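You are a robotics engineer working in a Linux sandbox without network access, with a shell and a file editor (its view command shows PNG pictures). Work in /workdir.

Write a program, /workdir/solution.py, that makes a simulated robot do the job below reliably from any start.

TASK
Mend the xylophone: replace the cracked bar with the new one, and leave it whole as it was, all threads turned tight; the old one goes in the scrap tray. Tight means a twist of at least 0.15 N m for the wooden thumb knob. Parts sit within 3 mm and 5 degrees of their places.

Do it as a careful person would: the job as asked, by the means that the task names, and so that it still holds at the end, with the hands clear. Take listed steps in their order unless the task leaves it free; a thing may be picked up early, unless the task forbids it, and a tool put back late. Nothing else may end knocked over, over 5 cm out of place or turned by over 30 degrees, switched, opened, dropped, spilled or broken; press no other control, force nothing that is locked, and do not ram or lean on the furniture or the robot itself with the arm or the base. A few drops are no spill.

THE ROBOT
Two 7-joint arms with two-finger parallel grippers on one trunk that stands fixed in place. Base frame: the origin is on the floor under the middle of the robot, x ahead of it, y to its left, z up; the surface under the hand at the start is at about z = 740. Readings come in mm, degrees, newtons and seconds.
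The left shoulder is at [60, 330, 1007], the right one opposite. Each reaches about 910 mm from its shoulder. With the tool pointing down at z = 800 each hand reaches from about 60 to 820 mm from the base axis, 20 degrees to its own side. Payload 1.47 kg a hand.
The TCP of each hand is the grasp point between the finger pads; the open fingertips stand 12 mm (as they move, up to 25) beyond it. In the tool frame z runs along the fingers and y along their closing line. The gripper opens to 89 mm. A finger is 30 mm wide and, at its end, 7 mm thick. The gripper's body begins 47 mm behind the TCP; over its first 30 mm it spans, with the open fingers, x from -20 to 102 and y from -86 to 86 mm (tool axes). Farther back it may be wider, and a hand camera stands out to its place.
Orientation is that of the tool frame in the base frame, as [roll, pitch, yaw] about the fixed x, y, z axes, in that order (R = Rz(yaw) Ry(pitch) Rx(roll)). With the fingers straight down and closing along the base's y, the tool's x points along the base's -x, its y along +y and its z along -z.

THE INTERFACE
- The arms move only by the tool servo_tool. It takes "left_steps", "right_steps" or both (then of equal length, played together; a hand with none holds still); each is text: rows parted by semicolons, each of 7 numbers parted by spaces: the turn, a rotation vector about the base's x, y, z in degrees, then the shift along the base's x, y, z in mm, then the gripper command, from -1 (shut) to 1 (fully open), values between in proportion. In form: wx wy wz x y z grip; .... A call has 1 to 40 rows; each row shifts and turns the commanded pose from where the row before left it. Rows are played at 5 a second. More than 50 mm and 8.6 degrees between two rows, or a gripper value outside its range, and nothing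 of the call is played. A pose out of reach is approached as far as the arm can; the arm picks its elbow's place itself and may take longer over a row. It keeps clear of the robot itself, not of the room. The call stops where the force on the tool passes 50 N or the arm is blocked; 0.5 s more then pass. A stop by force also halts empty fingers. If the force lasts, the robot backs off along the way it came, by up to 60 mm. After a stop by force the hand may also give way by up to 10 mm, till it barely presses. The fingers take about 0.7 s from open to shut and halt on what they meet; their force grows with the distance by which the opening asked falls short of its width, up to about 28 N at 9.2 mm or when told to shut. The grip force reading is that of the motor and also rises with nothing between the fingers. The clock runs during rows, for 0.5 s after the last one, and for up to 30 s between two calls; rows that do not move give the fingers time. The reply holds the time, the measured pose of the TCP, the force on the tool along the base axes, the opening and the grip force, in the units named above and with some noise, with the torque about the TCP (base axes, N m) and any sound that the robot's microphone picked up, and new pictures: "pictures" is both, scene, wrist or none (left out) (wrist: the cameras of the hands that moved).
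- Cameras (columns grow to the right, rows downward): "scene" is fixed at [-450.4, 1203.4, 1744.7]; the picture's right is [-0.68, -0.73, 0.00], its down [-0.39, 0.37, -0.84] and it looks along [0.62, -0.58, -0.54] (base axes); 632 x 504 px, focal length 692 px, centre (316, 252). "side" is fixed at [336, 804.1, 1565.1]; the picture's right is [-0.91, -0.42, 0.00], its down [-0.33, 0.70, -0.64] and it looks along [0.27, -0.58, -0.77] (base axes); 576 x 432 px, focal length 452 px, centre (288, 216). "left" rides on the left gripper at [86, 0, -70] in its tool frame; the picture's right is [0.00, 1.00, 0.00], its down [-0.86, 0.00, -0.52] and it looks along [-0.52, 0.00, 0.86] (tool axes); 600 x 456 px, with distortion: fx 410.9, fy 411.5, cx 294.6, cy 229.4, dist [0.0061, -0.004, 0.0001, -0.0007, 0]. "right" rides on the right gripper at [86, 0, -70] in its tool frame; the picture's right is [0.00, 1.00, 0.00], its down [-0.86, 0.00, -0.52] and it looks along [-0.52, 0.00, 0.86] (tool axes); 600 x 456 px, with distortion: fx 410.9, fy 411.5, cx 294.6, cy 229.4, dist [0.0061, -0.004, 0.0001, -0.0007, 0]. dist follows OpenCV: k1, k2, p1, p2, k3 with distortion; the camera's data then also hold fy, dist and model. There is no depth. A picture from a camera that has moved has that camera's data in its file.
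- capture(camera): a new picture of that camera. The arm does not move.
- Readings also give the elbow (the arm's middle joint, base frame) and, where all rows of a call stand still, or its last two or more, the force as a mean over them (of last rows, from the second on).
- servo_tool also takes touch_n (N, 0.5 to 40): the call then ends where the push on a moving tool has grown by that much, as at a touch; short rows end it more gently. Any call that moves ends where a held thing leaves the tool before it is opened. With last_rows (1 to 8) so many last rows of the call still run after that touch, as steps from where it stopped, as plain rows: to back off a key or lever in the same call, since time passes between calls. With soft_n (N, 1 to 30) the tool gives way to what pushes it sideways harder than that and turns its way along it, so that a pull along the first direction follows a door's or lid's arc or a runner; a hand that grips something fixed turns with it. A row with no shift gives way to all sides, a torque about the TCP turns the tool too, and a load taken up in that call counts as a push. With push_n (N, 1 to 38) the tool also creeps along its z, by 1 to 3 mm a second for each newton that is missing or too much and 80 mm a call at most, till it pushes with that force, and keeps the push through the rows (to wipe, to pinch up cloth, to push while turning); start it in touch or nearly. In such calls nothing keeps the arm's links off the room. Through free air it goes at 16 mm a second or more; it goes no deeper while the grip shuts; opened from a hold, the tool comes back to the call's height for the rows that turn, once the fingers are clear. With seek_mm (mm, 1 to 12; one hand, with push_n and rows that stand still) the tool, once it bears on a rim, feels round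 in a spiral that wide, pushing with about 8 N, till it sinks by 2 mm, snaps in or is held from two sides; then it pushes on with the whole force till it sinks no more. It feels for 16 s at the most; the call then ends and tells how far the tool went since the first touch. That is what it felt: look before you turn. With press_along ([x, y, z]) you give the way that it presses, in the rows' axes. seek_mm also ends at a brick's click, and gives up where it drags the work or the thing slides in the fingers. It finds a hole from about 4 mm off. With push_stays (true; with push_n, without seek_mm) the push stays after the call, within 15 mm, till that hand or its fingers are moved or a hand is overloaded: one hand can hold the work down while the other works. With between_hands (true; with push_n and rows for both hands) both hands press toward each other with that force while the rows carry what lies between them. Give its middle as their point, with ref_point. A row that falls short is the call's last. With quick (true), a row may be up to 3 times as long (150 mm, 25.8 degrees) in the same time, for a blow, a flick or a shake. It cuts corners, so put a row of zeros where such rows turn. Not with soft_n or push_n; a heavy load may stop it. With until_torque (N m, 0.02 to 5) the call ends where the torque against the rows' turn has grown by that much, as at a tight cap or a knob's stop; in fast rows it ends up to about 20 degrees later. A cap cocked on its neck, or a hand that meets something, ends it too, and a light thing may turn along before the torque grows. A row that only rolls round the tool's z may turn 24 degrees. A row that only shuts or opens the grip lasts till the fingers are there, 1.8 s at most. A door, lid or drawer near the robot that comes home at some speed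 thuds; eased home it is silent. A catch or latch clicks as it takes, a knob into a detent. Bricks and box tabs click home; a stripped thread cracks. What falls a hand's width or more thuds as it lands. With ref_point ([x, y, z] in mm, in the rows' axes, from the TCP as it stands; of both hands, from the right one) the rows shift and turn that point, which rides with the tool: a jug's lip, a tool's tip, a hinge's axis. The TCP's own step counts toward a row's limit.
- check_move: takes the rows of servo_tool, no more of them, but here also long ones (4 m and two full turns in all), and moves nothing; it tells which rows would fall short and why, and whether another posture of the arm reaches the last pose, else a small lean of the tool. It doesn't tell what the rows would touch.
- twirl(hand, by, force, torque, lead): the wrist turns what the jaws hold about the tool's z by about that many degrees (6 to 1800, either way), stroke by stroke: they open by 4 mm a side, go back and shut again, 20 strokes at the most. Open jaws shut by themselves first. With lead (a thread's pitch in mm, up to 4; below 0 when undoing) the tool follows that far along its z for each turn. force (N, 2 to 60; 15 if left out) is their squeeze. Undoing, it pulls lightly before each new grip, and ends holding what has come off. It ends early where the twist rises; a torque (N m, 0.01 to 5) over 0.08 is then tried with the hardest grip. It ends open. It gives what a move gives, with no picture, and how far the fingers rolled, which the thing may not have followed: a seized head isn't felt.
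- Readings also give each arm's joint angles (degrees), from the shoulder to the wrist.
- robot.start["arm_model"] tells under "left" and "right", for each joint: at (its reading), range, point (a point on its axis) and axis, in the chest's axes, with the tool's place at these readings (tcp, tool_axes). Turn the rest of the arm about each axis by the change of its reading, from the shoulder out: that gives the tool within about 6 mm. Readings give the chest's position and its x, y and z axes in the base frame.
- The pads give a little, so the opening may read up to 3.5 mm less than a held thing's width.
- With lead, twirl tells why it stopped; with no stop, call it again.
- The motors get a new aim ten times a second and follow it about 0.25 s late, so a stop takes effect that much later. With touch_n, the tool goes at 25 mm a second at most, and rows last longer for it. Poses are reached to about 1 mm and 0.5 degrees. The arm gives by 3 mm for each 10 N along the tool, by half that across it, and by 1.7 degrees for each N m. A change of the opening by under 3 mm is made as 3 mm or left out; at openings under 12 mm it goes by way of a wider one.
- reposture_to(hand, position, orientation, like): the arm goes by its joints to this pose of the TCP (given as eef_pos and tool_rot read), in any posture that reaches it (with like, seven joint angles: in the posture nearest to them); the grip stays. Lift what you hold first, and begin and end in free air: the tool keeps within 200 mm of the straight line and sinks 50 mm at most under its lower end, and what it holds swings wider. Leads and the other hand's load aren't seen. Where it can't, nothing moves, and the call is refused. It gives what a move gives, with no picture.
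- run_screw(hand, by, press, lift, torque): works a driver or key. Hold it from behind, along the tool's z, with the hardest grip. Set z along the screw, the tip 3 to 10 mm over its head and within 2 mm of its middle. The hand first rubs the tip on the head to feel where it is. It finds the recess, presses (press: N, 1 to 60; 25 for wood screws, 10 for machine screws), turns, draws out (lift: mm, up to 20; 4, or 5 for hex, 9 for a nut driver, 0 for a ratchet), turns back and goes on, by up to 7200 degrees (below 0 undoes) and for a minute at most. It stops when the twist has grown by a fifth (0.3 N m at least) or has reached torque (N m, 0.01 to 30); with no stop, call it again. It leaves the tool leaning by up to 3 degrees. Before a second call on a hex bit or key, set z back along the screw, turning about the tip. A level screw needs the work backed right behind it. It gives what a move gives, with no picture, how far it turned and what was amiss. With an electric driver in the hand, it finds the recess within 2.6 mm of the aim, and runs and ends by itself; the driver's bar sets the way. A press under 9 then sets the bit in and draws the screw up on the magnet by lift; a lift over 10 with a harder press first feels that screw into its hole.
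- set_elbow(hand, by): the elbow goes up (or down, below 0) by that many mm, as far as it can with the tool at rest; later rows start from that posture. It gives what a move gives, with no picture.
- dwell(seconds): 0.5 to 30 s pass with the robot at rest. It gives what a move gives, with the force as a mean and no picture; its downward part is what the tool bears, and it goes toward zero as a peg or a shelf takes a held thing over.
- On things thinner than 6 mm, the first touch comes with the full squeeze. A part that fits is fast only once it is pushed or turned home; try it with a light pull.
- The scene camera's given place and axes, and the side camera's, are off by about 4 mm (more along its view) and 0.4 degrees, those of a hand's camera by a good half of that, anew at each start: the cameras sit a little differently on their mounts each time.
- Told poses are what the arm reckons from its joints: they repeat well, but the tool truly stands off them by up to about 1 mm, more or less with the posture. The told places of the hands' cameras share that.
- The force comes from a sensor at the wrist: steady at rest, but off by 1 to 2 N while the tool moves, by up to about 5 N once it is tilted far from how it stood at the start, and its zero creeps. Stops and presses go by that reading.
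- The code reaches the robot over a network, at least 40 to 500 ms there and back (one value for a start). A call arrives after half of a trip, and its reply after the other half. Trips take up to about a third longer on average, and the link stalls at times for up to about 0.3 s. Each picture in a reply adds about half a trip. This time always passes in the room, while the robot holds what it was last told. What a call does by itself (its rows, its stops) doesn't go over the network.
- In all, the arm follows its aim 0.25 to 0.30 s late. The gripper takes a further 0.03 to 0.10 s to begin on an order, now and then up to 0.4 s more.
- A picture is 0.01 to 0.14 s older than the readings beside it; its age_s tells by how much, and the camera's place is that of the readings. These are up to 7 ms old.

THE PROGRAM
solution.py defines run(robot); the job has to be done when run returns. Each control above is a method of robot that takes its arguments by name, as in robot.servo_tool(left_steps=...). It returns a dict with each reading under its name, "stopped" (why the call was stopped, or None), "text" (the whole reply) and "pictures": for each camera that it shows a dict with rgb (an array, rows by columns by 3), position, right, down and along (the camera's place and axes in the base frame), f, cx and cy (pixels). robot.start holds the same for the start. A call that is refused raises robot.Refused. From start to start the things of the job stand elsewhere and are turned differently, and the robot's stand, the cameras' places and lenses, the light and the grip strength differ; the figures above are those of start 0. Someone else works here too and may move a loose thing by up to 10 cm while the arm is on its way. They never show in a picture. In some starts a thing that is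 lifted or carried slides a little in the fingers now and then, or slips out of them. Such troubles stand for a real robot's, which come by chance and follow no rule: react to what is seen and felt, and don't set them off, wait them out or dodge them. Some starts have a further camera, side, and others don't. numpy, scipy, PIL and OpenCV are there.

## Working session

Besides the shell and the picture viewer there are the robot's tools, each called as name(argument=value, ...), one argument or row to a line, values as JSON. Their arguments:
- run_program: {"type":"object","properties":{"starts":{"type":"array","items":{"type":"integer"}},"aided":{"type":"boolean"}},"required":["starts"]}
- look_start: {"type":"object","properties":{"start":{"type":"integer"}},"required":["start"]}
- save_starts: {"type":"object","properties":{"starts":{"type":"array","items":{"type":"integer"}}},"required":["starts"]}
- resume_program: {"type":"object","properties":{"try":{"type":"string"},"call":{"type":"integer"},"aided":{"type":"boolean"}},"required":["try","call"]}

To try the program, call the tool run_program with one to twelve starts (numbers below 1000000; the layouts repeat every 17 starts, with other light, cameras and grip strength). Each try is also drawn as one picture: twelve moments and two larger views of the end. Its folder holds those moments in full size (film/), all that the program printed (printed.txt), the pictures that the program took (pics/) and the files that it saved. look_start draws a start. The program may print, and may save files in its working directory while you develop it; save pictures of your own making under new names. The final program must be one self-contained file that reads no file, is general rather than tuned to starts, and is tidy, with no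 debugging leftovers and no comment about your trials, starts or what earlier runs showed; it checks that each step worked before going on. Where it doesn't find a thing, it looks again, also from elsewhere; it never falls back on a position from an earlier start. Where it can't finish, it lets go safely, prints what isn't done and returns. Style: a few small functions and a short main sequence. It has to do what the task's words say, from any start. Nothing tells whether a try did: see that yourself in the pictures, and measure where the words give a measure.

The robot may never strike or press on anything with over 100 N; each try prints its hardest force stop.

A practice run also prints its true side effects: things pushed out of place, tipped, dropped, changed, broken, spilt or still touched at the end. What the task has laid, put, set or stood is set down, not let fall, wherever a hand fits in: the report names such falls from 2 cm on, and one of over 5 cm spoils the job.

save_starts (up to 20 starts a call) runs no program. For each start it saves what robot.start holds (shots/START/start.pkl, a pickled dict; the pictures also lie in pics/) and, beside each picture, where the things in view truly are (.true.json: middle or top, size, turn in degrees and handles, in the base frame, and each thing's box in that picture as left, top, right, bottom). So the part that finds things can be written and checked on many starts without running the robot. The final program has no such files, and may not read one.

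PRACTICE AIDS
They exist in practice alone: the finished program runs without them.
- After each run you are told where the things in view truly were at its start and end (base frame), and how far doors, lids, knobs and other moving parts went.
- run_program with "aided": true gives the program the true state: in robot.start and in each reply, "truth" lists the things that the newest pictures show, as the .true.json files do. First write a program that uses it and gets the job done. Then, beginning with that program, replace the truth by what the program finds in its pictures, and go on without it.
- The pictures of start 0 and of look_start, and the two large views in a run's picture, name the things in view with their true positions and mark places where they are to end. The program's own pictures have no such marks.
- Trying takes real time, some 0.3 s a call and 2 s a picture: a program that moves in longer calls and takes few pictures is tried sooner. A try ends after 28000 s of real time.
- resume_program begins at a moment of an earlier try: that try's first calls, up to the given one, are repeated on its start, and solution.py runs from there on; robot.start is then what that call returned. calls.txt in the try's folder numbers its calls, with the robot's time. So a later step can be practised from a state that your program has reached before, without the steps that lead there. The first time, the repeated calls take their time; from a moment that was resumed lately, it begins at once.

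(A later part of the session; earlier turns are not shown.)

```bash
cd /workdir && cat solution.py | head -500
```

```text
"""Mend the xylophone: undo the two knobs of the cracked green bar, scrap it, fit the new bar,
and screw the knobs tight again.

Lengths are in mm and angles in degrees. A pose is (x, y, z, roll, pitch, yaw) in the base frame.
A bar's own x runs along it. A hand with all angles zero points down, its camera on the far side.
"""
from collections import namedtuple
from contextlib import suppress

import cv2
import numpy as np
from scipy.optimize import least_squares
from scipy.spatial.transform import Rotation

TABLE = 740.0
BAR_WIDTH, BAR_HEIGHT, BAR_PITCH, BAR_LEVEL = 34.0, 12.0, 54.0, TABLE + 36
STUD_X = 40.3                       # from the middle of the green bar
KNOB_WIDTH = 24.5
THREAD_PITCH, THREAD_LENGTH = 1.0, 6.0
SEATED, TIGHT = 0.1, 0.18           # N m; the twist of a knob on its seat, and the one asked for with a margin
FINGER = 25.0                       # the nearly shut fingertips stand so far beyond the TCP
KNOB_GRIP = FINGER + 2              # TCP over a knob's foot
STROKE = 288.0                      # one wrist stroke: eight of a knob's ten facets
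REACH = 705.0                       # shoulder to the point WRIST behind the TCP, with a margin
WRIST = 247.0
PLAIN_POSTURE = [-15, -15, 0, 120, 0, 75, -15]
CARRY = BAR_LEVEL + 30              # the underside of a carried thing clears the knobs
OVERHEAD = 27.0                     # the lean that brings the camera right over what the fingers point at
HIGH_OVERHEAD = 200.0, 20.0         # the same from farther off: the distance and the lean
SLANT = 28.0                        # the most that the hand rolls without its body meeting a knob

# A colour is a stretch in the plane (log R/G, log B/G), from glaring to shaded.
COLOURS = {
    "red": [(0.5, -0.02), (1.1, -0.08)],
    "orange": [(0.36, -0.4), (0.62, -0.85)],
    "yellow": [(0.12, -0.55), (0.18, -1.3)],
    "green": [(-0.27, -0.32), (-0.6, -0.68)],
    "blue": [(-0.22, 0.26), (-0.7, 0.62)],
    "wood": [(0.13, -0.24), (0.32, -0.48)],
    "grey": [(-0.08, 0.07), (0.03, -0.02)],
    "table": [(-0.14, -0.12), (-0.2, -0.18)],
}

# Every thing is one or more slabs with round corners, placed along its own y.
Slab = namedtuple("Slab", "colour y length width height corner holes", defaults=[()])
SOUND_BARS = [Slab(colour, slot * BAR_PITCH, length, BAR_WIDTH, BAR_HEIGHT, 8) for colour, slot, length
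              in [("red", 3, 172), ("orange", 2, 161), ("yellow", 1, 150), ("blue", -1, 128)]]
GREEN_BAR = [Slab("green", 0, 139, BAR_WIDTH, BAR_HEIGHT, 8)]
HOLED_BAR = [GREEN_BAR[0]._replace(holes=(-STUD_X, STUD_X))]
BAR_ON_EDGE = [GREEN_BAR[0]._replace(width=BAR_HEIGHT + 4, corner=2)]
KNOB = [Slab("wood", 0, KNOB_WIDTH, KNOB_WIDTH, 9, KNOB_WIDTH / 2)]
TRAY = [Slab("grey", 0, 210, 150, 25, 12)]
FRAME = [Slab("wood", BAR_PITCH, 135, 290, 30, 8)]
FINGERS = [Slab(None, side * 27, 30, 19, 42, 1) for side in (1, -1)]     # open round a knob, up to the bars' height


class Unfinished(Exception):
    """A step of the job could not be done."""


# ---------------------------------------------------------------- geometry

def turn(roll=0.0, pitch=0.0, yaw=0.0):
    return Rotation.from_euler("xyz", [roll, pitch, yaw], degrees=True)


def place(pose, points):
    """Points of a thing, in the base frame."""
    return turn(*pose[3:]).apply(points) + pose[:3]


def local(pose, points):
    """Points of the base frame, in a thing's own."""
    return turn(*pose[3:]).inv().apply(np.reshape(points, (-1, 3)) - pose[:3]).reshape(np.shape(points))


def beside(pose, x=0.0, y=0.0, z=0.0):
    return np.array([*place(pose, [x, y, z]), *pose[3:]])


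def level(position, z, yaw=0.0, lean=0.0):
    return np.array([position[0], position[1], z, 0, -lean, yaw])


def upright(pose):
    return level(pose, pose[2], pose[5])


def raised(pose, height):
    return pose + [0, 0, height, 0, 0, 0]


def rolled(pose, angle):
    return pose + [0, 0, 0, angle, 0, 0]


def apart(one, other):
    return np.hypot(*np.subtract(one[:2], other[:2]))


def outside(slab, x, y):
    """Signed distance from a slab's outline."""
    dx = np.abs(x) - slab.length / 2 + slab.corner
    dy = np.abs(y - slab.y) - slab.width / 2 + slab.corner
    return np.hypot(np.maximum(dx, 0), np.maximum(dy, 0)) + np.minimum(np.maximum(dx, dy), 0) - slab.corner


def outline(slab):
    """Points round a slab at its middle height, about 2 mm apart, and their outward normals."""
    a, b = slab.length / 2 - slab.corner, slab.width / 2 - slab.corner
    rows = [(x, y, angle + 90 * quarter) for quarter, (x, y) in enumerate([(a, b), (-a, b), (-a, -b), (a, -b)])
            for angle in range(5, 90, 10)]
    rows += [(x, y, 90 * np.sign(y)) for x in np.arange(1 - a, a, 2) for y in (b, -b)]
    rows += [(x, y, 90 - 90 * np.sign(x)) for y in np.arange(1 - b, b, 2) for x in (a, -a)]
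    x, y, angle = np.array(rows).T
    normals = np.stack([np.cos(np.radians(angle)), np.sin(np.radians(angle)), 0 * x], -1)
    return np.stack([x, y + slab.y, 0 * x], -1) + slab.corner * normals, normals


# ---------------------------------------------------------------- seeing

def colour_cast(hues):
    """How far the camera and the light shift all hues, judged by the pale green of the table."""
    red, blue = hues[..., 0], hues[..., 1]
    table = hues[(np.abs(red + blue + 0.28) < 0.12) & (np.abs(red - blue) < 0.35)]
    return np.median(table, axis=0) - np.float32(COLOURS["table"][0]) if len(table) > red.size / 20 else 0


class View:
    """A picture as (log R/G, log B/G, log G), with its camera. `mount` corrects the told camera pose."""

    def __init__(self, picture, mount=np.zeros(6)):
        logs = np.log(cv2.GaussianBlur(picture["rgb"].astype(np.float32), (0, 0), 0.7) + 12)
        hues = logs[..., [0, 2]] - logs[..., [1]]
        self.image = np.dstack([hues - colour_cast(hues), logs[..., 1]])
        self.axes = np.array([picture["right"], picture["down"], picture["along"]])
        self.position = np.array(picture["position"])
        self.focus = np.array([picture["f"], picture.get("fy", picture["f"])])
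        self.centre = np.array([picture["cx"], picture["cy"]])
        self.dist = picture.get("dist", np.zeros(5))
        self.mount = mount

    def pixels(self, points):
        seen = place(self.mount, (points.reshape(-1, 3) - self.position) @ self.axes.T)
        x, y = np.clip(seen[:, :2] / np.maximum(seen[:, 2:], 1e-3), -1.5, 1.5).T
        k1, k2, p1, p2, k3 = self.dist
        r2 = x * x + y * y
        radial = 1 + r2 * (k1 + r2 * (k2 + r2 * k3))
        bent = np.stack([x * radial + 2 * p1 * x * y + p2 * (r2 + 2 * x * x),
                         y * radial + 2 * p2 * x * y + p1 * (r2 + 2 * y * y)], -1)
        return (bent * self.focus + self.centre).reshape(*points.shape[:-1], 2)

    def sample(self, pixels):
        """The image at a 2-D array of pixels; NaN outside the picture."""
        return cv2.remap(self.image, pixels.astype(np.float32), None, cv2.INTER_LINEAR, borderValue=[np.nan] * 3)

    def hide(self, points):
        """Blank out what lies behind a body with these corners."""
        hull = cv2.convexHull(self.pixels(points).astype(np.int32))
        self.image[cv2.fillConvexPoly(np.zeros(self.image.shape[:2], np.uint8), hull, 1) > 0] = np.nan

    def from_above(self, middle, radius, cell):
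        """A square grid of points on the level of `middle`, and what is seen at them."""
        span = int(radius / cell)
        x, y = np.mgrid[-span:span + 1, -span:span + 1] * cell
        points = np.dstack([x, y, 0 * x]) + middle[:3]
        return points, self.sample(self.pixels(points))


def likeness(samples, colour):
    """1 where the colour is met, 0 where it is not, NaN where nothing is seen."""
    pale, deep = np.array(COLOURS[colour], np.float32)
    share = np.clip((samples[..., :2] - pale) @ (deep - pale) / np.sum((deep - pale) ** 2), 0, 1)
    miss = np.linalg.norm(samples[..., :2] - pale - share[..., None] * (deep - pale), axis=-1)
    return np.clip((0.12 + 0.2 * share * np.linalg.norm(deep - pale) - miss) / 0.06, 0, 1)


def match(view, thing, slabs, middle, radius):
    """The place near `middle` where the picture looks most like these slabs: a pose and a score up to 1."""
    size = max(np.hypot(slab.length / 2, abs(slab.y) + slab.width / 2) for slab in slabs) + 20
    cell = max(2.0, (size + radius) / 100)
    points, seen = view.from_above(level(middle, thing.z), size + radius, cell)
    allowed = (np.linalg.norm(points[..., :2] - middle[:2], axis=-1) <= radius) & thing.possible(points)
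    u, v = np.mgrid[-int(size / cell):int(size / cell) + 1, -int(size / cell):int(size / cell) + 1] * cell
    inner = [2 * likeness(seen, slab.colour) - 1 for slab in slabs]
    outer = [2 * likeness(seen, thing.ground) - 1 if thing.ground else -met for met in inner]

    def mean(met, part):
        return np.maximum(cv2.filter2D(np.nan_to_num(met), -1, (part / part.sum()).astype(np.float32)), 0)

    found = []
    for yaw in thing.yaws:
        c, s = np.cos(np.radians(yaw)), np.sin(np.radians(yaw))
        gaps = [outside(slab, c * u + s * v, c * v - s * u) for slab in slabs]
        score = allowed * np.mean([np.sqrt(mean(within, gap < 0) * mean(around, (gap > cell) & (gap < cell + 10)))
                                   for gap, within, around in zip(gaps, inner, outer)], axis=0)
        at = np.unravel_index(score.argmax(), score.shape)
        found.append((np.array([*points[at], 0, 0, yaw]), score[at]))
    return max(found, key=lambda each: each[1])


def scan(view, pose, points, normals, reach, colour):
    """Seek an edge along each normal: the end of `colour`, or with none a step into the dark.

    Returns the points and normals that have one, its pixels, and its normals in the picture.
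    """
    at = view.pixels(place(pose, points))
    along = view.pixels(place(pose, points + np.cross([0, 0, 0.1], normals))) - at
    across = along[:, ::-1] * [1, -1] / (np.linalg.norm(along, axis=1, keepdims=True) + 1e-9)
    scale = np.sum(across * (view.pixels(place(pose, points + normals)) - at), axis=1)
    across *= np.sign(scale)[:, None]
    width = int(np.clip(reach * np.median(np.abs(scale)), 3, 40)) + 4
    steps = np.arange(-width, width + 1)
    profile = view.sample(at[:, None] + steps[:, None] * across[:, None])
    inner, change = profile[:, :-4], profile[:, 4:] - profile[:, :-4]
    step = np.linalg.norm(change[..., :2], axis=-1) if colour else np.maximum(-change[..., 2], 0)
    gain = np.nan_to_num(step * likeness(inner, colour) if colour else step)
    peak = gain.argmax(axis=1)
    near = np.clip(peak, 2, gain.shape[1] - 3)[:, None] + np.arange(-2, 3)
    weight = np.take_along_axis(step, near, 1) ** 4 + 1e-12
    shift = np.sum(weight * steps[near + 2], axis=1) / weight.sum(axis=1)
    good = (gain.max(axis=1) > 0.1) & (peak == near[:, 2]) & np.isfinite(shift)
    return points[good], normals[good], (at + shift[:, None] * across)[good], across[good]


def edges(view, slabs, pose, reach):
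    """Scan the slabs' silhouettes and the rims of their holes."""
    found = []
    for slab in slabs:
        points, normals = outline(slab)
        facing = np.sum((local(pose, view.position) - points) * normals, axis=1) > 0
        points[:, 2] = np.where(facing, -1, 1) * slab.height / 2
        found.append(scan(view, pose, points, normals, reach, slab.colour))
        for x in slab.holes:
            points, normals = outline(Slab(None, slab.y, 7.5, 7.5, 0, 3.75))
            found.append(scan(view, pose, points + [x, 0, slab.height / 2 - 0.9], -normals, min(reach, 3), None))
    return [np.concatenate(column) for column in zip(*found)]


def fit(views, slabs, pose, freedom, mount_freedom=0.0):
    """Fit the pose, and the camera's mount if it is free, to the edges; freedoms are expected errors.

    Returns the pose, the mount and the support: the edge points met, in the worst view and direction.
    """
    start = np.concatenate([pose, views[0].mount, [0]])
    spread = np.concatenate([freedom, np.broadcast_to(mount_freedom, 6), [0.2]])
    guess = np.zeros(13)

    def misses(guess):
        state = start + guess * spread
        for view, (points, _, pixels, across) in zip(views, seen):
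            view.mount = state[6:12]
            yield np.sum((view.pixels(place(state[:6], points)) - pixels) * across, axis=1) + state[12]

    def cost(guess):
        miss = 0.5 * np.concatenate(list(misses(guess))) / noise
        return np.concatenate([miss / np.hypot(1, miss), guess])

    for reach, noise in ((2 * freedom[0], 8), (9, 5), (5, 2.5), (2.5, 1), (1.5, 0.6), (1.5, 0.6)):
        seen = [edges(view, slabs, (start + guess * spread)[:6], reach) for view in views]
        guess = least_squares(cost, guess, max_nfev=20).x
    support = min(np.sum(normals[np.abs(miss) < 1.5, :2] ** 2, axis=0).min()
                  for miss, (_, normals, _, _) in zip(misses(guess), seen))
    state = start + guess * spread
    return state[:6], state[6:12], support


class Thing:
    """Something to be found: its shape, where it was last seen, and where it cannot be."""

    def __init__(self, name, slabs, z, yaws, least_score, freedom, ground=None):
        self.name, self.slabs, self.z, self.yaws, self.ground = name, slabs, z, yaws, ground
        self.least_score, self.freedom = least_score, freedom
        self.pose, self.extent, self.far_limit, self.not_near = None, slabs, np.inf, []

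    def covers(self, points, margin):
        x, y, _ = np.moveaxis(local(upright(self.pose), points), -1, 0)
        return np.min([outside(slab, x, y) for slab in self.extent], axis=0) < margin

    def possible(self, points):
        taken = [other.covers(points, margin) for other, margin in self.not_near if other.pose is not None]
        return ~np.any([points[..., 0] > self.far_limit, *taken], axis=0)

    def glimpse(self, view, near, radius):
        """A rough pose and its score."""
        return match(view, self, self.slabs, near, radius)

    def spot(self, views):
        """A rough pose from pictures of the whole table, or None."""
        pose, score = max((self.glimpse(view, [550, 0], 700) for view in views), key=lambda each: each[1])
        return pose if score > self.least_score else None

    def measure(self, view, near):
        """An exact pose from a close picture, or None."""
        pose, score = self.glimpse(view, near, 130)
        if score < self.least_score:
            return None
        pose, _, support = fit([view], self.slabs, pose, self.freedom)
        return pose if support > 8 else None


class Bar(Thing):
    """A green bar. A fallen one may lie aslant, or stand on its edge; that one is placed only roughly."""

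    def __init__(self, name):
        super().__init__(name, GREEN_BAR, TABLE + 25, range(-90, 90, 6), 0.4, [8, 8, 15, 0.3, 3, 4])

    def glimpse(self, view, near, radius):
        """Flat or on edge; the thin shape is more easily met by chance, so it counts for less."""
        pose, score = match(view, self, BAR_ON_EDGE, near, radius)
        return max(super().glimpse(view, near, radius), (rolled(pose, 90), 0.7 * score), key=lambda each: each[1])

    def aslant(self, view, rough):
        """The best of several fits that start from different rolls."""
        starts = [fit([view], HOLED_BAR, rolled(rough, roll), self.freedom) for roll in (0, 20, -20, 40, -40)]
        fits = [fit([view], HOLED_BAR, pose, [8, 8, 15, 10, 3, 4]) for pose, _, _ in starts]
        return max(starts[:1] + fits, key=lambda each: each[2] - abs(each[0][3]) / 2)

    def measure(self, view, near):
        rough, score = self.glimpse(view, near, 130)
        if score < self.least_score:
            return None
        if rough[3] == 0:
            pose, _, support = fit([view], self.slabs, rough, self.freedom)
            if support < 27:
                pose, _, support = self.aslant(view, rough)
            if support > 18 and abs(pose[3]) < 60:
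                return pose
        return rolled(upright(rough), 90)


# ---------------------------------------------------------------- moving

class Hand:
    """One arm with its gripper and its camera."""

    def __init__(self, robot, side):
        self.robot, self.side, self.reply = robot, side, robot.start
        self.jaws, self.mount = 1.0, np.zeros(6)
        model = robot.start["arm_model"][side]
        self.shoulder = np.add(robot.start["chest position"], model["point"][0])
        self.wrist_sense = -np.sign(np.dot(model["axis"][6], model["tool_axes"][2]))

    def read(self, name):
        return np.array(self.reply[f"{self.side}_{name}"], float)

    @property
    def pose(self):
        angles = (turn(*self.read("tool_rot")) * turn(roll=180)).as_euler("xyz", degrees=True)
        return np.concatenate([self.read("eef_pos"), angles])

    @property
    def wound(self):
        """How far the wrist is turned from the middle of its range, counted like yaw."""
        return self.wrist_sense * self.read("joint angles")[6]

    def wound_to(self, pose, angle):
        """The pose, with the yaw at which the wrist is wound so far."""
        return np.array([*pose[:5], self.pose[5] - self.wound + angle])

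    def swing_to(self, yaw):
        """The turn to that yaw that keeps the wrist in its range."""
        return (yaw - self.pose[5] + self.wound + 180) % 360 - 180 - self.wound

    def shortfall(self, pose):
        return np.linalg.norm(place(pose, [0, 0, WRIST]) - self.shoulder) - REACH

    def within_reach(self, pose):
        inward = np.array([*(self.shoulder - pose[:3])[:2], 0, 0, 0, 0]) / apart(self.shoulder, pose)
        nearer = (pose + step * inward for step in range(0, 900, 3))
        return next((each for each in nearer if self.shortfall(each) < 0), pose)

    def carrying(self, held, goal):
        """The hand's pose that brings a thing, held at one pose, to another."""
        rotation = turn(*goal[3:]) * turn(*held[3:]).inv() * turn(*self.pose[3:])
        return np.array([*place(goal, local(held, self.pose[:3])), *rotation.as_euler("xyz", degrees=True)])

    @property
    def laden(self):
        return self.jaws == -1 and self.read("opening") > 5

    def holds(self, width):
        return self.laden and abs(self.read("opening") - width) < 3.5

    def look(self, picture=None):
        """The hand camera's view, without the fingers."""
        view = View(picture or self.robot.capture(camera=self.side)["pictures"][self.side], self.mount)
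        half = self.read("opening") / 2
        tip = FINGER + 3 - 12 * (half / 44.5) ** 2
        section = [(half - 2, -tip), (half + 10, -tip), (half + 24, 30), (half - 2, 30)]
        for side in (1, -1):
            view.hide(place(self.pose, [(x, side * y, z) for x in (-17, 17) for y, z in section]))
        return view

    def row(self, turning=(0, 0, 0), shift=(0, 0, 0)):
        return [*turning, *shift, self.jaws]

    def jaw_rows(self, opening):
        self.jaws = opening / 44.5 - 1
        return [self.row()]

    def rise_rows(self, height, pace=25.0):
        count = int(abs(height) / pace) + 1
        return [self.row(shift=(0, 0, height / count))] * count

    def spin_rows(self, angle, pace=23.5, lead=0.0):
        count = int(abs(angle) / pace) + 1
        return [self.row((0, 0, angle / count), (0, 0, lead * angle / 360 / count))] * count

    def play(self, rows, still=1, **limits):
        """Run the rows and then some at rest; False if a touch, a twist or a force ended them early."""
        rows = rows + [self.row()] * still
        for first in range(0, len(rows), 40):
            steps = "; ".join(" ".join(f"{value:.3f}" for value in row) for row in rows[first:first + 40])
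            self.reply = self.robot.servo_tool(**{f"{self.side}_steps": steps}, **limits)
            if self.reply["stopped"]:
                if "left the tool" in self.reply["stopped"]:
                    print(f"A part slipped out of the {self.side} hand.")
                return False
        return True

    def open_to(self, opening):
        self.play(self.jaw_rows(opening), still=0)

    def shut(self):
        self.open_to(0)

    def go(self, goal, pace=40.0, **limits):
        """Move in a straight line."""
        start = self.pose
        way = np.array([*(goal - start)[:5], self.swing_to(goal[5])])
        count = int(max(np.linalg.norm(way[:3]) / pace, np.linalg.norm(way[3:]) / 7.5)) + 1
        turns = [turn(*(start + way * step / count)[3:]) for step in range(count + 1)]
        self.play([self.row((after * before.inv()).as_rotvec(degrees=True), way[:3] / count)
                   for before, after in zip(turns, turns[1:])], **limits)

    def settle(self, goal):
        """Go there, and mend what the arm stands off by; False if it does not get there."""
        for _ in range(3):
            self.go(goal)
            if apart(self.pose, goal) < 0.7:
                break
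        return apart(self.pose, goal) < 1.5

    def feel(self, goal):
        """Creep straight to the goal, or till something resists; returns the way that is left."""
        way = goal[:3] - self.pose[:3]
        count = int(np.linalg.norm(way) / 2.5) + 1
        self.play([self.row(shift=way / count)] * count, still=0, touch_n=3)
        return np.linalg.norm(goal[:3] - self.pose[:3])

    def feel_level(self, z):
        """Creep down or up to that height."""
        return self.feel(level(self.pose, z))

    def clear(self, z=TABLE + 120):
        if self.pose[2] < z - 3:
            self.play(self.rise_rows(z - self.pose[2]))

    def let_go(self, opening=40.0):
        self.open_to(max(opening, self.laden * (self.read("opening") + 6)))
        self.clear()

    def hover(self, target, height, lean=0.0):
        """Point the fingers at the target from that far off, and look."""
        goal = self.within_reach(beside(level(target, target[2], target[5], lean), z=height))
        self.clear(min(goal[2], TABLE + 120))
        self.go(goal)
        return self.look()

    def rest(self):
        self.clear()
        self.go(level(self.shoulder + [400, np.sign(self.shoulder[1]) * 100, 0], TABLE + 260, self.pose[5]))

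    def unwind(self):
        """Stand aside, and take the plain elbow-up posture that leaves room at every joint."""
        self.rest()
        with suppress(self.robot.Refused):
            self.reply = self.robot.reposture_to(hand=self.side, position=self.pose[:3].tolist(),
                                                 orientation=[180, 0, 0], like=PLAIN_POSTURE)


# ---------------------------------------------------------------- finding

def places_to_look(hand, thing):
    """Where the thing was; then where the fixed cameras see it; then where the hand sees it from high up."""
    yield thing.pose
    for camera in sorted(set(hand.robot.start["pictures"]) - {"left", "right"}):
        yield thing.spot([View(hand.robot.capture(camera=camera)["pictures"][camera])])
    if hand.jaws > -1:
        hand.open_to(89)
    for y in np.sign(hand.shoulder[1]) * np.arange(-250, 700, 220):
        hand.clear(TABLE + 320)
        yield thing.spot([hand.hover(level([600, y], TABLE), 340, lean=20)])


def find(hand, thing, height=100.0, lean=0.0):
    """Measure the thing's pose from right above it."""
    if hand.jaws > -1 and abs(hand.read("joint angles")[0]) > 110:
        hand.unwind()
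```

```bash
cd /workdir && sed -n 500,960p solution.py
```

```text
        hand.unwind()
    for near in places_to_look(hand, thing):
        for _ in range(3):
            if near is None:
                break
            last, near = near, thing.measure(hand.hover(near, height, lean), near)
            if near is not None and apart(near, last) < 20:
                thing.pose = near
                return near
    raise Unfinished(f"the {thing.name} was not found")


def calibrate(hand, xylophone):
    """Learn how the hand's camera sits on its mount, from three sides of the xylophone."""
    hand.unwind()
    for _ in range(3):
        middle = find(hand, xylophone, 120)
        views = [hand.hover(middle + [0, 0, 0, 0, 0, yaw], 110) for yaw in (70, -70, 0)]
        pose, mount, support = fit(views, SOUND_BARS, middle, [8, 8, 0.5, 0.1, 0.1, 4], [3, 3, 4, 0.4, 0.4, 0.4])
        if support > 15:
            xylophone.pose, hand.mount = pose, mount
            return
    raise Unfinished(f"the {hand.side} camera's pictures do not agree")


def bare_table(view, middle):
    """A 2 mm grid of points round `middle`, their distances from it, and 1 where the bare table is seen."""
    points, seen = view.from_above(middle, 200, 2.0)
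    bare = cv2.medianBlur((likeness(seen, "table") > 0.5).astype(np.uint8), 5)
    return points, np.linalg.norm(points - middle[:3], axis=-1), bare


def free_spot(hand, wish, radius=50.0, dragged=None):
    """The point nearest to `wish` with bare table so far round it. A dragged bar makes way, but not toward the card."""
    hand.open_to(89)
    points, distance, bare = bare_table(hand.hover(level(wish, TABLE), *HIGH_OVERHEAD), level(wish, TABLE))
    if dragged:
        bare[dragged.covers(points, 5)] = 1
        bare[points[..., 0] > wish[0] + 70] = 0
    room = 2.0 * cv2.distanceTransform(bare, cv2.DIST_L2, 5)
    return points.reshape(-1, 3)[np.argmin(distance + 10 * np.maximum(radius - room, 0))]


def clutter_round(view, knob):
    """The points of other things that lie where the fingers would turn round a knob."""
    points, distance, bare = bare_table(view, level(knob, BAR_LEVEL))
    return points[(bare == 0) & (distance > 18) & (distance < 42)]


# ---------------------------------------------------------------- bars

def bar_grip(bar, lean=0.0, deeper=0.0):
    """The hand's pose on a bar's middle, with the fingers' lowest corner just over its underside."""
    tips = place(bar, [0, 0, 1.5 - BAR_HEIGHT / 2 + 15 * np.sin(np.radians(lean)) - deeper])
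    angles = (turn(*bar[3:]) * turn(pitch=-lean)).as_euler("xyz", degrees=True)
    return beside(np.array([*tips, *angles]), z=FINGER)


def least_lean(hand, bars):
    """The least lean with which the hand reaches a bar at all these poses."""
    return next((lean for lean in range(0, 30, 2)
                 if all(hand.shortfall(bar_grip(bar, lean)) < 0 for bar in bars)), 30)


def grip_bar(hand, bar, lean=0.0, deeper=0.0):
    """Take hold of a bar and of nothing else; `deeper` lets the fingers sink on till they touch.

    Where they find no room to follow a fallen bar's roll, they take it upright, by feel.
    """
    roll = abs(bar[3])
    hand.open_to(40 + min(roll, SLANT) / 8)
    if roll < SLANT and hand.settle(bar_grip(bar, lean, -30)) and hand.feel(bar_grip(bar, lean, deeper)) < deeper + 4:
        idle = hand.read("ft_force")[2]
        hand.shut()
        if hand.read("ft_force")[2] - idle > 1.5:       # the closing fingers reach farther, and press
            hand.play(hand.rise_rows(2))
    elif roll > 10:
        return grip_bar(hand, level(bar, TABLE + 50, bar[5]), lean, deeper=45)
    return hand.laden and any(-3.5 < hand.read("opening") - size < 2.5 for size in (BAR_WIDTH, BAR_HEIGHT))


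def lift_bar(hand):
    """Raise the gripped bar over the knobs; False if there is none, or it sticks or slips away."""
    flat = hand.holds(BAR_WIDTH) and abs(hand.pose[3]) < 5
    return hand.laden and hand.feel_level(CARRY + FINGER + (3 if flat else 25)) < 5 and hand.laden


def lay_bar(hand, goal, lean=0.0):
    """Carry the held bar on a level and set it down; held on edge, it is tipped so as to come to lie flat."""
    on_edge = hand.read("opening") < BAR_WIDTH - 4
    tip = 35 * on_edge * np.copysign(1, goal[1] - hand.shoulder[1])
    grip = bar_grip(rolled(beside(goal, y=tip / 2), tip), lean)
    hand.go(raised(grip, hand.pose[2] - grip[2]), pace=25)
    if hand.laden:
        hand.feel_level(grip[2] - 8)
    if hand.laden and on_edge:
        hand.open_to(BAR_HEIGHT + 5)
        hand.go(beside(hand.pose, z=45), pace=5)


def leave_bar(hand, bar):
    """Let go. Set down or lost, the bar is to be sought under the hand."""
    bar.pose = level(hand.pose, bar.z, hand.pose[5])
    hand.let_go()


def drag_clear(hand, bar, tray):
    """Press on a bar that lies low, and draw it to where the fingers have room: to its tray's middle if it is in it."""
    pose = bar.pose
    hand.let_go()
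    spot = tray if apart(pose, tray) < 70 else free_spot(hand, pose, 42, dragged=bar)
    hand.shut()
    if hand.settle(level(pose, TABLE + 110, pose[5])) and 5 < hand.feel_level(TABLE + FINGER) < 38:
        hand.go(level(spot, hand.pose[2], pose[5]), pace=4, push_n=6)
    hand.clear()


def seat_bar(hand, xylophone, offset):
    """Line the held bar's holes up with the studs by eye, and lower it; `offset` is its place in the hand."""
    holes = np.array([[-STUD_X, 0, 0], [STUD_X, 0, 0]])
    held = beside(hand.pose, *offset)
    for _ in range(5):
        if hand.holds(BAR_WIDTH):
            hand.go(hand.carrying(held, raised(xylophone.pose, CARRY + BAR_HEIGHT / 2 - BAR_LEVEL)), pace=25)
        if not hand.holds(BAR_WIDTH):
            return False
        view = hand.look()
        held, _, support = fit([view], HOLED_BAR, beside(hand.pose, *offset), [4, 1, 4, 0.3, 3, 1])
        slot = xylophone.measure(view, xylophone.pose)
        if slot is None or support < 8:
            return False
        offset, xylophone.pose = local(hand.pose, held[:3]), slot
        miss = np.abs(place(held, holes) - place(slot, holes))[:, :2].max()
        if miss < 0.7:
            break
    return miss < 2 and hand.feel(raised(hand.pose, slot[2] - held[2] - 3)) < 6


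# ---------------------------------------------------------------- knobs

def knob_grip(xylophone, x):
    """The hand's pose on the seated knob at x."""
    foot = place(xylophone.pose, [x, 0, BAR_HEIGHT / 2])
    return level(foot, foot[2] + KNOB_GRIP)


def regrip(hand, pose):
    """Open the fingers round the knob, and wind the wrist to that pose."""
    hand.play(hand.jaw_rows(35) + hand.spin_rows(hand.swing_to(pose[5])))
    hand.go(pose)


def bears_pull(hand, rows, idle):
    """Run the rows, then rise little by little; True as soon as a thread holds against it."""
    for first in (rows, [], [], []):
        hand.play(first + hand.rise_rows(2.5), still=3)
        if hand.read("ft_force")[2] - idle < -1.5:
            return True
    return False


def unscrew(hand, grip):
    """Turn a knob off its stud; True when it ends loose in the fingers."""
    grip = hand.wound_to(grip, -STROKE / 2)
    hand.open_to(35)
    if not hand.settle(raised(grip, 28)) or hand.feel_level(grip[2]) > 3:
        return False
    for stroke in range(1, 14):
        idle = hand.read("ft_force")[2]
        threaded = bears_pull(hand, hand.jaw_rows(0) + hand.spin_rows(STROKE, lead=THREAD_PITCH), idle)
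        if not threaded or not hand.holds(KNOB_WIDTH):
            return hand.holds(KNOB_WIDTH)
        regrip(hand, raised(grip, min(stroke * THREAD_PITCH * STROKE / 360, THREAD_LENGTH)))
    return False


def stand_knob(hand, spot):
    """Carry the held knob to a spot on the table and set it down."""
    hand.clear(CARRY + KNOB_GRIP)
    hand.go(level(spot, hand.pose[2], hand.pose[5]), pace=25)
    if hand.holds(KNOB_WIDTH):
        hand.feel_level(TABLE + KNOB_GRIP - 2)
    hand.let_go()


def pinch_knob(hand, grip):
    """Feel down round a knob on the table, and shut the fingers; True if they have it."""
    hand.open_to(36)
    if hand.settle(level(grip, CARRY + KNOB_GRIP, grip[5])) and hand.feel_level(TABLE + KNOB_GRIP) < 3:
        hand.shut()
    return hand.holds(KNOB_WIDTH)


def roomiest_grip(knob, clutter):
    """The hand's place and yaw on a knob, off its middle if need be, that keep the fingers clear of the clutter."""
    def cost(grip):
        x, y, _ = local(grip, clutter).T
        return sum(np.exp(-outside(finger, x, y) / 2).sum() for finger in FINGERS) + apart(grip, knob)

    return min((beside(level(knob, knob[2], yaw), x) for yaw in range(-90, 90, 5) for x in range(-11, 12)), key=cost)


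def pick_knob(hand, knob):
    """Take a knob off the table, pinching it crosswise first so that it sits on the wrist's axis.

    Where the fingers have no room to turn round it, it is only moved to a free spot.
    """
    pose = knob.pose
    clutter = clutter_round(hand.hover(pose, *HIGH_OVERHEAD), pose)
    if len(clutter) > 5:
        grip, spot = roomiest_grip(pose, clutter), free_spot(hand, pose)
        if pinch_knob(hand, grip):
            stand_knob(hand, spot + (grip - pose)[:3])
            knob.pose = level(spot, knob.z)
    elif pinch_knob(hand, level(pose, TABLE, -90)):
        hand.play(hand.jaw_rows(35) + hand.spin_rows(90))
        hand.shut()
    return hand.holds(KNOB_WIDTH)


def start_thread(hand, xylophone, x):
    """Press the held knob on the stud at x and give it a first stroke; True once it has caught."""
    for nudge in ((0, 0), (0, 0), (2, 0), (-2, 0), (0, 2), (0, -2)):
        find(hand, xylophone, CARRY + KNOB_GRIP - BAR_LEVEL)
        start = hand.wound_to(beside(knob_grip(xylophone, x), *nudge, THREAD_LENGTH), STROKE / 2)
        if not hand.settle(raised(start, 18)) or not hand.holds(KNOB_WIDTH):
            return False
        idle = hand.read("ft_force")[2]
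        hand.feel_level(start[2] - 5)
        stroke = hand.rise_rows(-2) + hand.spin_rows(-STROKE, lead=THREAD_PITCH) + hand.rise_rows(2)
        if bears_pull(hand, stroke, idle):
            return True
    return False


def tighten(hand):
    """Turn the seated knob on as far as the pads take it; True if it then stands the full twist."""
    regrip(hand, hand.wound_to(hand.pose, 90))
    hand.shut()
    hand.play(hand.spin_rows(-90, pace=3))
    hand.open_to(35)
    idle = hand.read("torque")[2]
    hand.shut()
    missing = max(TIGHT - (hand.read("torque")[2] - idle), 0.02)
    return not hand.play(hand.spin_rows(-60, pace=3), until_torque=missing) and hand.holds(KNOB_WIDTH)


def screw_down(hand, grip):
    """Run the started knob down its stud to the pose `grip`; True if it is tight, and not before its seat."""
    grip = hand.wound_to(level(hand.pose, grip[2]), STROKE / 2)
    left = THREAD_LENGTH - THREAD_PITCH * STROKE / 360
    for _ in range(14):
        regrip(hand, raised(grip, max(left, 0)))
        hand.shut()
        easy = hand.play(hand.spin_rows(-STROKE, lead=THREAD_PITCH), until_torque=SEATED)
        left -= THREAD_PITCH * hand.swing_to(grip[5]) / 360
        if not easy and tighten(hand):
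            return left < 1.5
    return False


# ---------------------------------------------------------------- the job

class Job:
    """The left hand does the work; the right one scraps the cracked bar where it reaches better."""

    def __init__(self, robot):
        self.robot, self.left, self.right = robot, Hand(robot, "left"), Hand(robot, "right")
        self.xylophone = Thing("xylophone", SOUND_BARS, BAR_LEVEL, range(-40, 41, 4), 0.15, [8, 8, 0.1, 0.05, 0.05, 4])
        self.xylophone.extent = SOUND_BARS + FRAME
        self.new, self.old = Bar("new bar"), Bar("cracked bar")
        self.tray = Thing("scrap tray", TRAY, TABLE + 12, range(-90, 90, 6), 0.45, [10, 10, 1, 0.1, 0.1, 5], "table")
        self.knobs = {x: Thing("knob", KNOB, TABLE + 8, [0], 0.6, [4, 4, 0.1, 0.1, 0.1, 0.1])
                      for x in (-STUD_X, STUD_X)}
        self.new.not_near, self.old.not_near = [(self.old, 15)], [(self.new, 15)]
        self.tray.not_near = [(self.new, 70)]
        for x, knob in self.knobs.items():
            knob.not_near = [(self.xylophone, 4), (self.knobs[-x], 5)]
        self.slid = np.zeros(6)

    def survey(self):
        """Find the things, and keep every search clear of the card behind the xylophone."""
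        views = [hand.look(self.robot.start["pictures"][hand.side]) for hand in (self.left, self.right)]
        views.append(View(self.robot.start["pictures"]["scene"]))
        self.xylophone.pose = self.xylophone.spot(views)
        self.right.rest()
        calibrate(self.left, self.xylophone)
        self.old.pose = self.xylophone.pose
        for thing in (self.new, self.old, self.tray, *self.knobs.values()):
            thing.far_limit = self.xylophone.pose[0] + 125
        self.new.pose = self.new.spot(views)
        find(self.left, self.new, lean=OVERHEAD)
        self.tray.pose = self.tray.spot(views)

    def slide(self, shift):
        """Slide the xylophone over the table by its yellow bar."""
        yellow = beside(self.xylophone.pose, y=BAR_PITCH)
        if grip_bar(self.left, yellow, least_lean(self.left, [yellow, yellow + shift])):
            self.left.go(self.left.pose + shift, pace=4)
            self.xylophone.pose = self.xylophone.pose + shift
            self.slid += shift
        self.left.let_go()

    def draw_near(self):
        """Measure the xylophone, and slide it nearer if its far stud is out of reach."""
        for _ in range(4):
            far = beside(find(self.left, self.xylophone), x=STUD_X, z=50)
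            if self.left.shortfall(far) < 3:
                return
            self.slide(self.left.within_reach(far) - far)
        raise Unfinished("the xylophone is out of reach")

    def slide_back(self):
        for _ in range(3):
            if self.slid.any():
                find(self.left, self.xylophone)
                self.slide(-self.slid)

    def take_off_knob(self, x):
        """Unscrew the knob at x and stand it on the table before the xylophone."""
        hand, knob = self.left, self.knobs[x]
        for _ in range(3):
            self.draw_near()
            spot = free_spot(hand, place(self.xylophone.pose, [-130, 0.8 * x, 0]))
            self.draw_near()
            if unscrew(hand, knob_grip(self.xylophone, x)):
                stand_knob(hand, spot)
                knob.pose = level(spot, knob.z)
                find(hand, knob)
                return
            hand.let_go(35)
        raise Unfinished("a knob of the cracked bar does not come off")

    def on_studs(self, bar):
        return (np.abs(bar - self.xylophone.pose) < [4, 3, 7, 10, 7, 4]).all()

    def grip_place(self, bar):
        """Where to take a bar: at its middle, but on the xylophone midway between the rows of knobs."""
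        x = local(self.xylophone.pose, bar[:3])[0]
        return beside(bar, x=-x) if self.xylophone.covers(bar[:3], 5) and abs(x) < 30 else bar

    def scrap_place(self, hand):
        """Where this hand lays the cracked bar: in the tray's middle, or as far toward itself as there is room."""
        middle = level(self.tray.pose, TABLE + 10, self.tray.pose[5])
        if hand.shortfall(bar_grip(middle)) < 0:
            return middle
        return beside(middle, *np.sign(local(middle, hand.shoulder)) * [18, 25, 0])

    def scrapping_hand(self):
        """The hand that reaches both the cracked bar and the tray with the least lean, made ready."""
        self.old.pose = find(self.left, self.xylophone)
        if self.tray.pose is not None:
            left, right = (least_lean(hand, [self.old.pose, self.scrap_place(hand)])
                           for hand in (self.left, self.right))
            if left <= right:
                return self.left
        self.left.rest()
        calibrate(self.right, self.xylophone)
        return self.right

    def scrap_old_bar(self):
        hand, old = self.scrapping_hand(), self.old
        for _ in range(10):
            hand.open_to(89)
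            find(hand, self.tray, 220, lean=20)
            pose, deeper = find(hand, old, lean=OVERHEAD), 5
            if self.tray.covers(place(pose, outline(*GREEN_BAR)[0]), -2).all():
                return self.right.rest()
            if self.on_studs(pose):
                pose, deeper = self.xylophone.pose, 0
            goal = self.scrap_place(hand)
            lean = least_lean(hand, [pose if abs(pose[3]) < SLANT else upright(pose), goal])
            if not grip_bar(hand, self.grip_place(pose), lean, deeper):
                drag_clear(hand, old, self.tray.pose)
            elif lift_bar(hand):
                lay_bar(hand, goal, lean)
            leave_bar(hand, old)
        raise Unfinished("the cracked bar does not get into the tray")

    def fit_new_bar(self):
        """Put the new bar on the studs; if it is held badly, it goes back to its place and is taken anew."""
        hand, new, home = self.left, self.new, self.new.pose
        for _ in range(10):
            hand.open_to(89)
            self.draw_near()
            pose = find(hand, new, lean=OVERHEAD)
            if self.on_studs(pose):
                return
            if not grip_bar(hand, self.grip_place(pose), deeper=5):
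                drag_clear(hand, new, home)
            else:
                offset = local(hand.pose, pose[:3])
                if lift_bar(hand) and not seat_bar(hand, self.xylophone, offset) and lift_bar(hand):
                    lay_bar(hand, home)
            leave_bar(hand, new)
        raise Unfinished("the new bar does not go onto its studs")

    def uncover(self, knob):
        """Find a knob on the table; where it may lie under the ends of the bars, slide the xylophone off it."""
        with suppress(Unfinished):
            if not self.xylophone.covers(find(self.left, knob, *HIGH_OVERHEAD)[:3], 16):
                return
        if self.slid[0] < 15:
            find(self.left, self.xylophone)
            self.slide(level([25, 0], 0))
        find(self.left, knob, *HIGH_OVERHEAD)

    def put_on_knob(self, x):
        """Screw the knob of the stud at x on again, tight."""
        hand, knob = self.left, self.knobs[x]
        for _ in range(8):
            hand.unwind()
            self.draw_near()
            self.uncover(knob)
            if pick_knob(hand, knob) and start_thread(hand, self.xylophone, x):
                knob.pose = None
                tight = screw_down(hand, knob_grip(self.xylophone, x))
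                hand.let_go(35)
                if tight:
                    return
                self.take_off_knob(x)
            elif hand.holds(KNOB_WIDTH):
                stand_knob(hand, knob.pose)
            else:
                hand.let_go()
        raise Unfinished("a knob does not go onto its stud")

    def withdraw(self):
        """Set down whatever is still held, and take the hands clear."""
        for hand in (self.left, self.right):
            if hand.jaws == -1:
                hand.feel_level(TABLE + FINGER)
                hand.open_to(hand.read("opening") + 6)
            hand.rest()


def run(robot):
    job = Job(robot)
    steps = [("finding the parts", job.survey),
             ("taking the near knob off", lambda: job.take_off_knob(-STUD_X)),
             ("taking the far knob off", lambda: job.take_off_knob(STUD_X)),
             ("scrapping the cracked bar", job.scrap_old_bar),
             ("fitting the new bar", job.fit_new_bar),
             ("screwing the far knob tight", lambda: job.put_on_knob(STUD_X)),
             ("screwing the near knob tight", lambda: job.put_on_knob(-STUD_X)),
             ("putting the xylophone back in its place", job.slide_back)]
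    try:
        while steps:
            steps[0][1]()
            steps.pop(0)
        print("The xylophone is mended.")
    except (Unfinished, robot.Refused) as trouble:
        print(f"Stopped: {trouble}. Not done: {', '.join(name for name, _ in steps)}.")
    job.withdraw()
```

```bash
cd /workdir && cat dev/mont.py; for s in 400 401 402 403 404 405 406 407 408 409 410 411; do echo "== $s"; cat runs/060_start$s/printed.txt | tail -5; done; python3 dev/mont.py /workdir/dev/end060a.png 3 1 0 runs/060_start40[0-5]/film/11_*.png; python3 dev/mont.py /workdir/dev/end060b.png 3 1 0 runs/060_start40[6-9]/film/11_*.png runs/060_start41[01]/film/11_*.png
```

```text
import sys, cv2, numpy as np, pickle
out=sys.argv[1]; cols=int(sys.argv[2]); scale=float(sys.argv[3]); rot=int(sys.argv[4])
ims=[]
for f in sys.argv[5:]:
    im = pickle.load(open(f,'rb'))['pic']['rgb'][:,:,::-1].copy() if f.endswith('.pkl') else cv2.imread(f)
    if rot: im=im[::-1,::-1].copy()
    im=cv2.resize(im,(int(600*scale),int(456*scale)),interpolation=cv2.INTER_CUBIC if scale>1 else cv2.INTER_AREA)
    cv2.putText(im,'/'.join(f.split('/')[-3:]).replace('pics/','').replace('runs/',''),(5,18),0,0.55,(0,0,255),2)
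    ims.append(im)
while len(ims)%cols: ims.append(np.zeros_like(ims[0]))
cv2.imwrite(out,np.vstack([np.hstack(ims[r:r+cols]) for r in range(0,len(ims),cols)]))
== 400
The xylophone is mended.
== 401
The xylophone is mended.
== 402
The xylophone is mended.
== 403
The xylophone is mended.
== 404
The xylophone is mended.
== 405
The xylophone is mended.
== 406
The xylophone is mended.
== 407
The xylophone is mended.
== 408
The xylophone is mended.
== 409
The xylophone is mended.
== 410
A part slipped out of the left hand.
The xylophone is mended.
== 411
The xylophone is mended.
```

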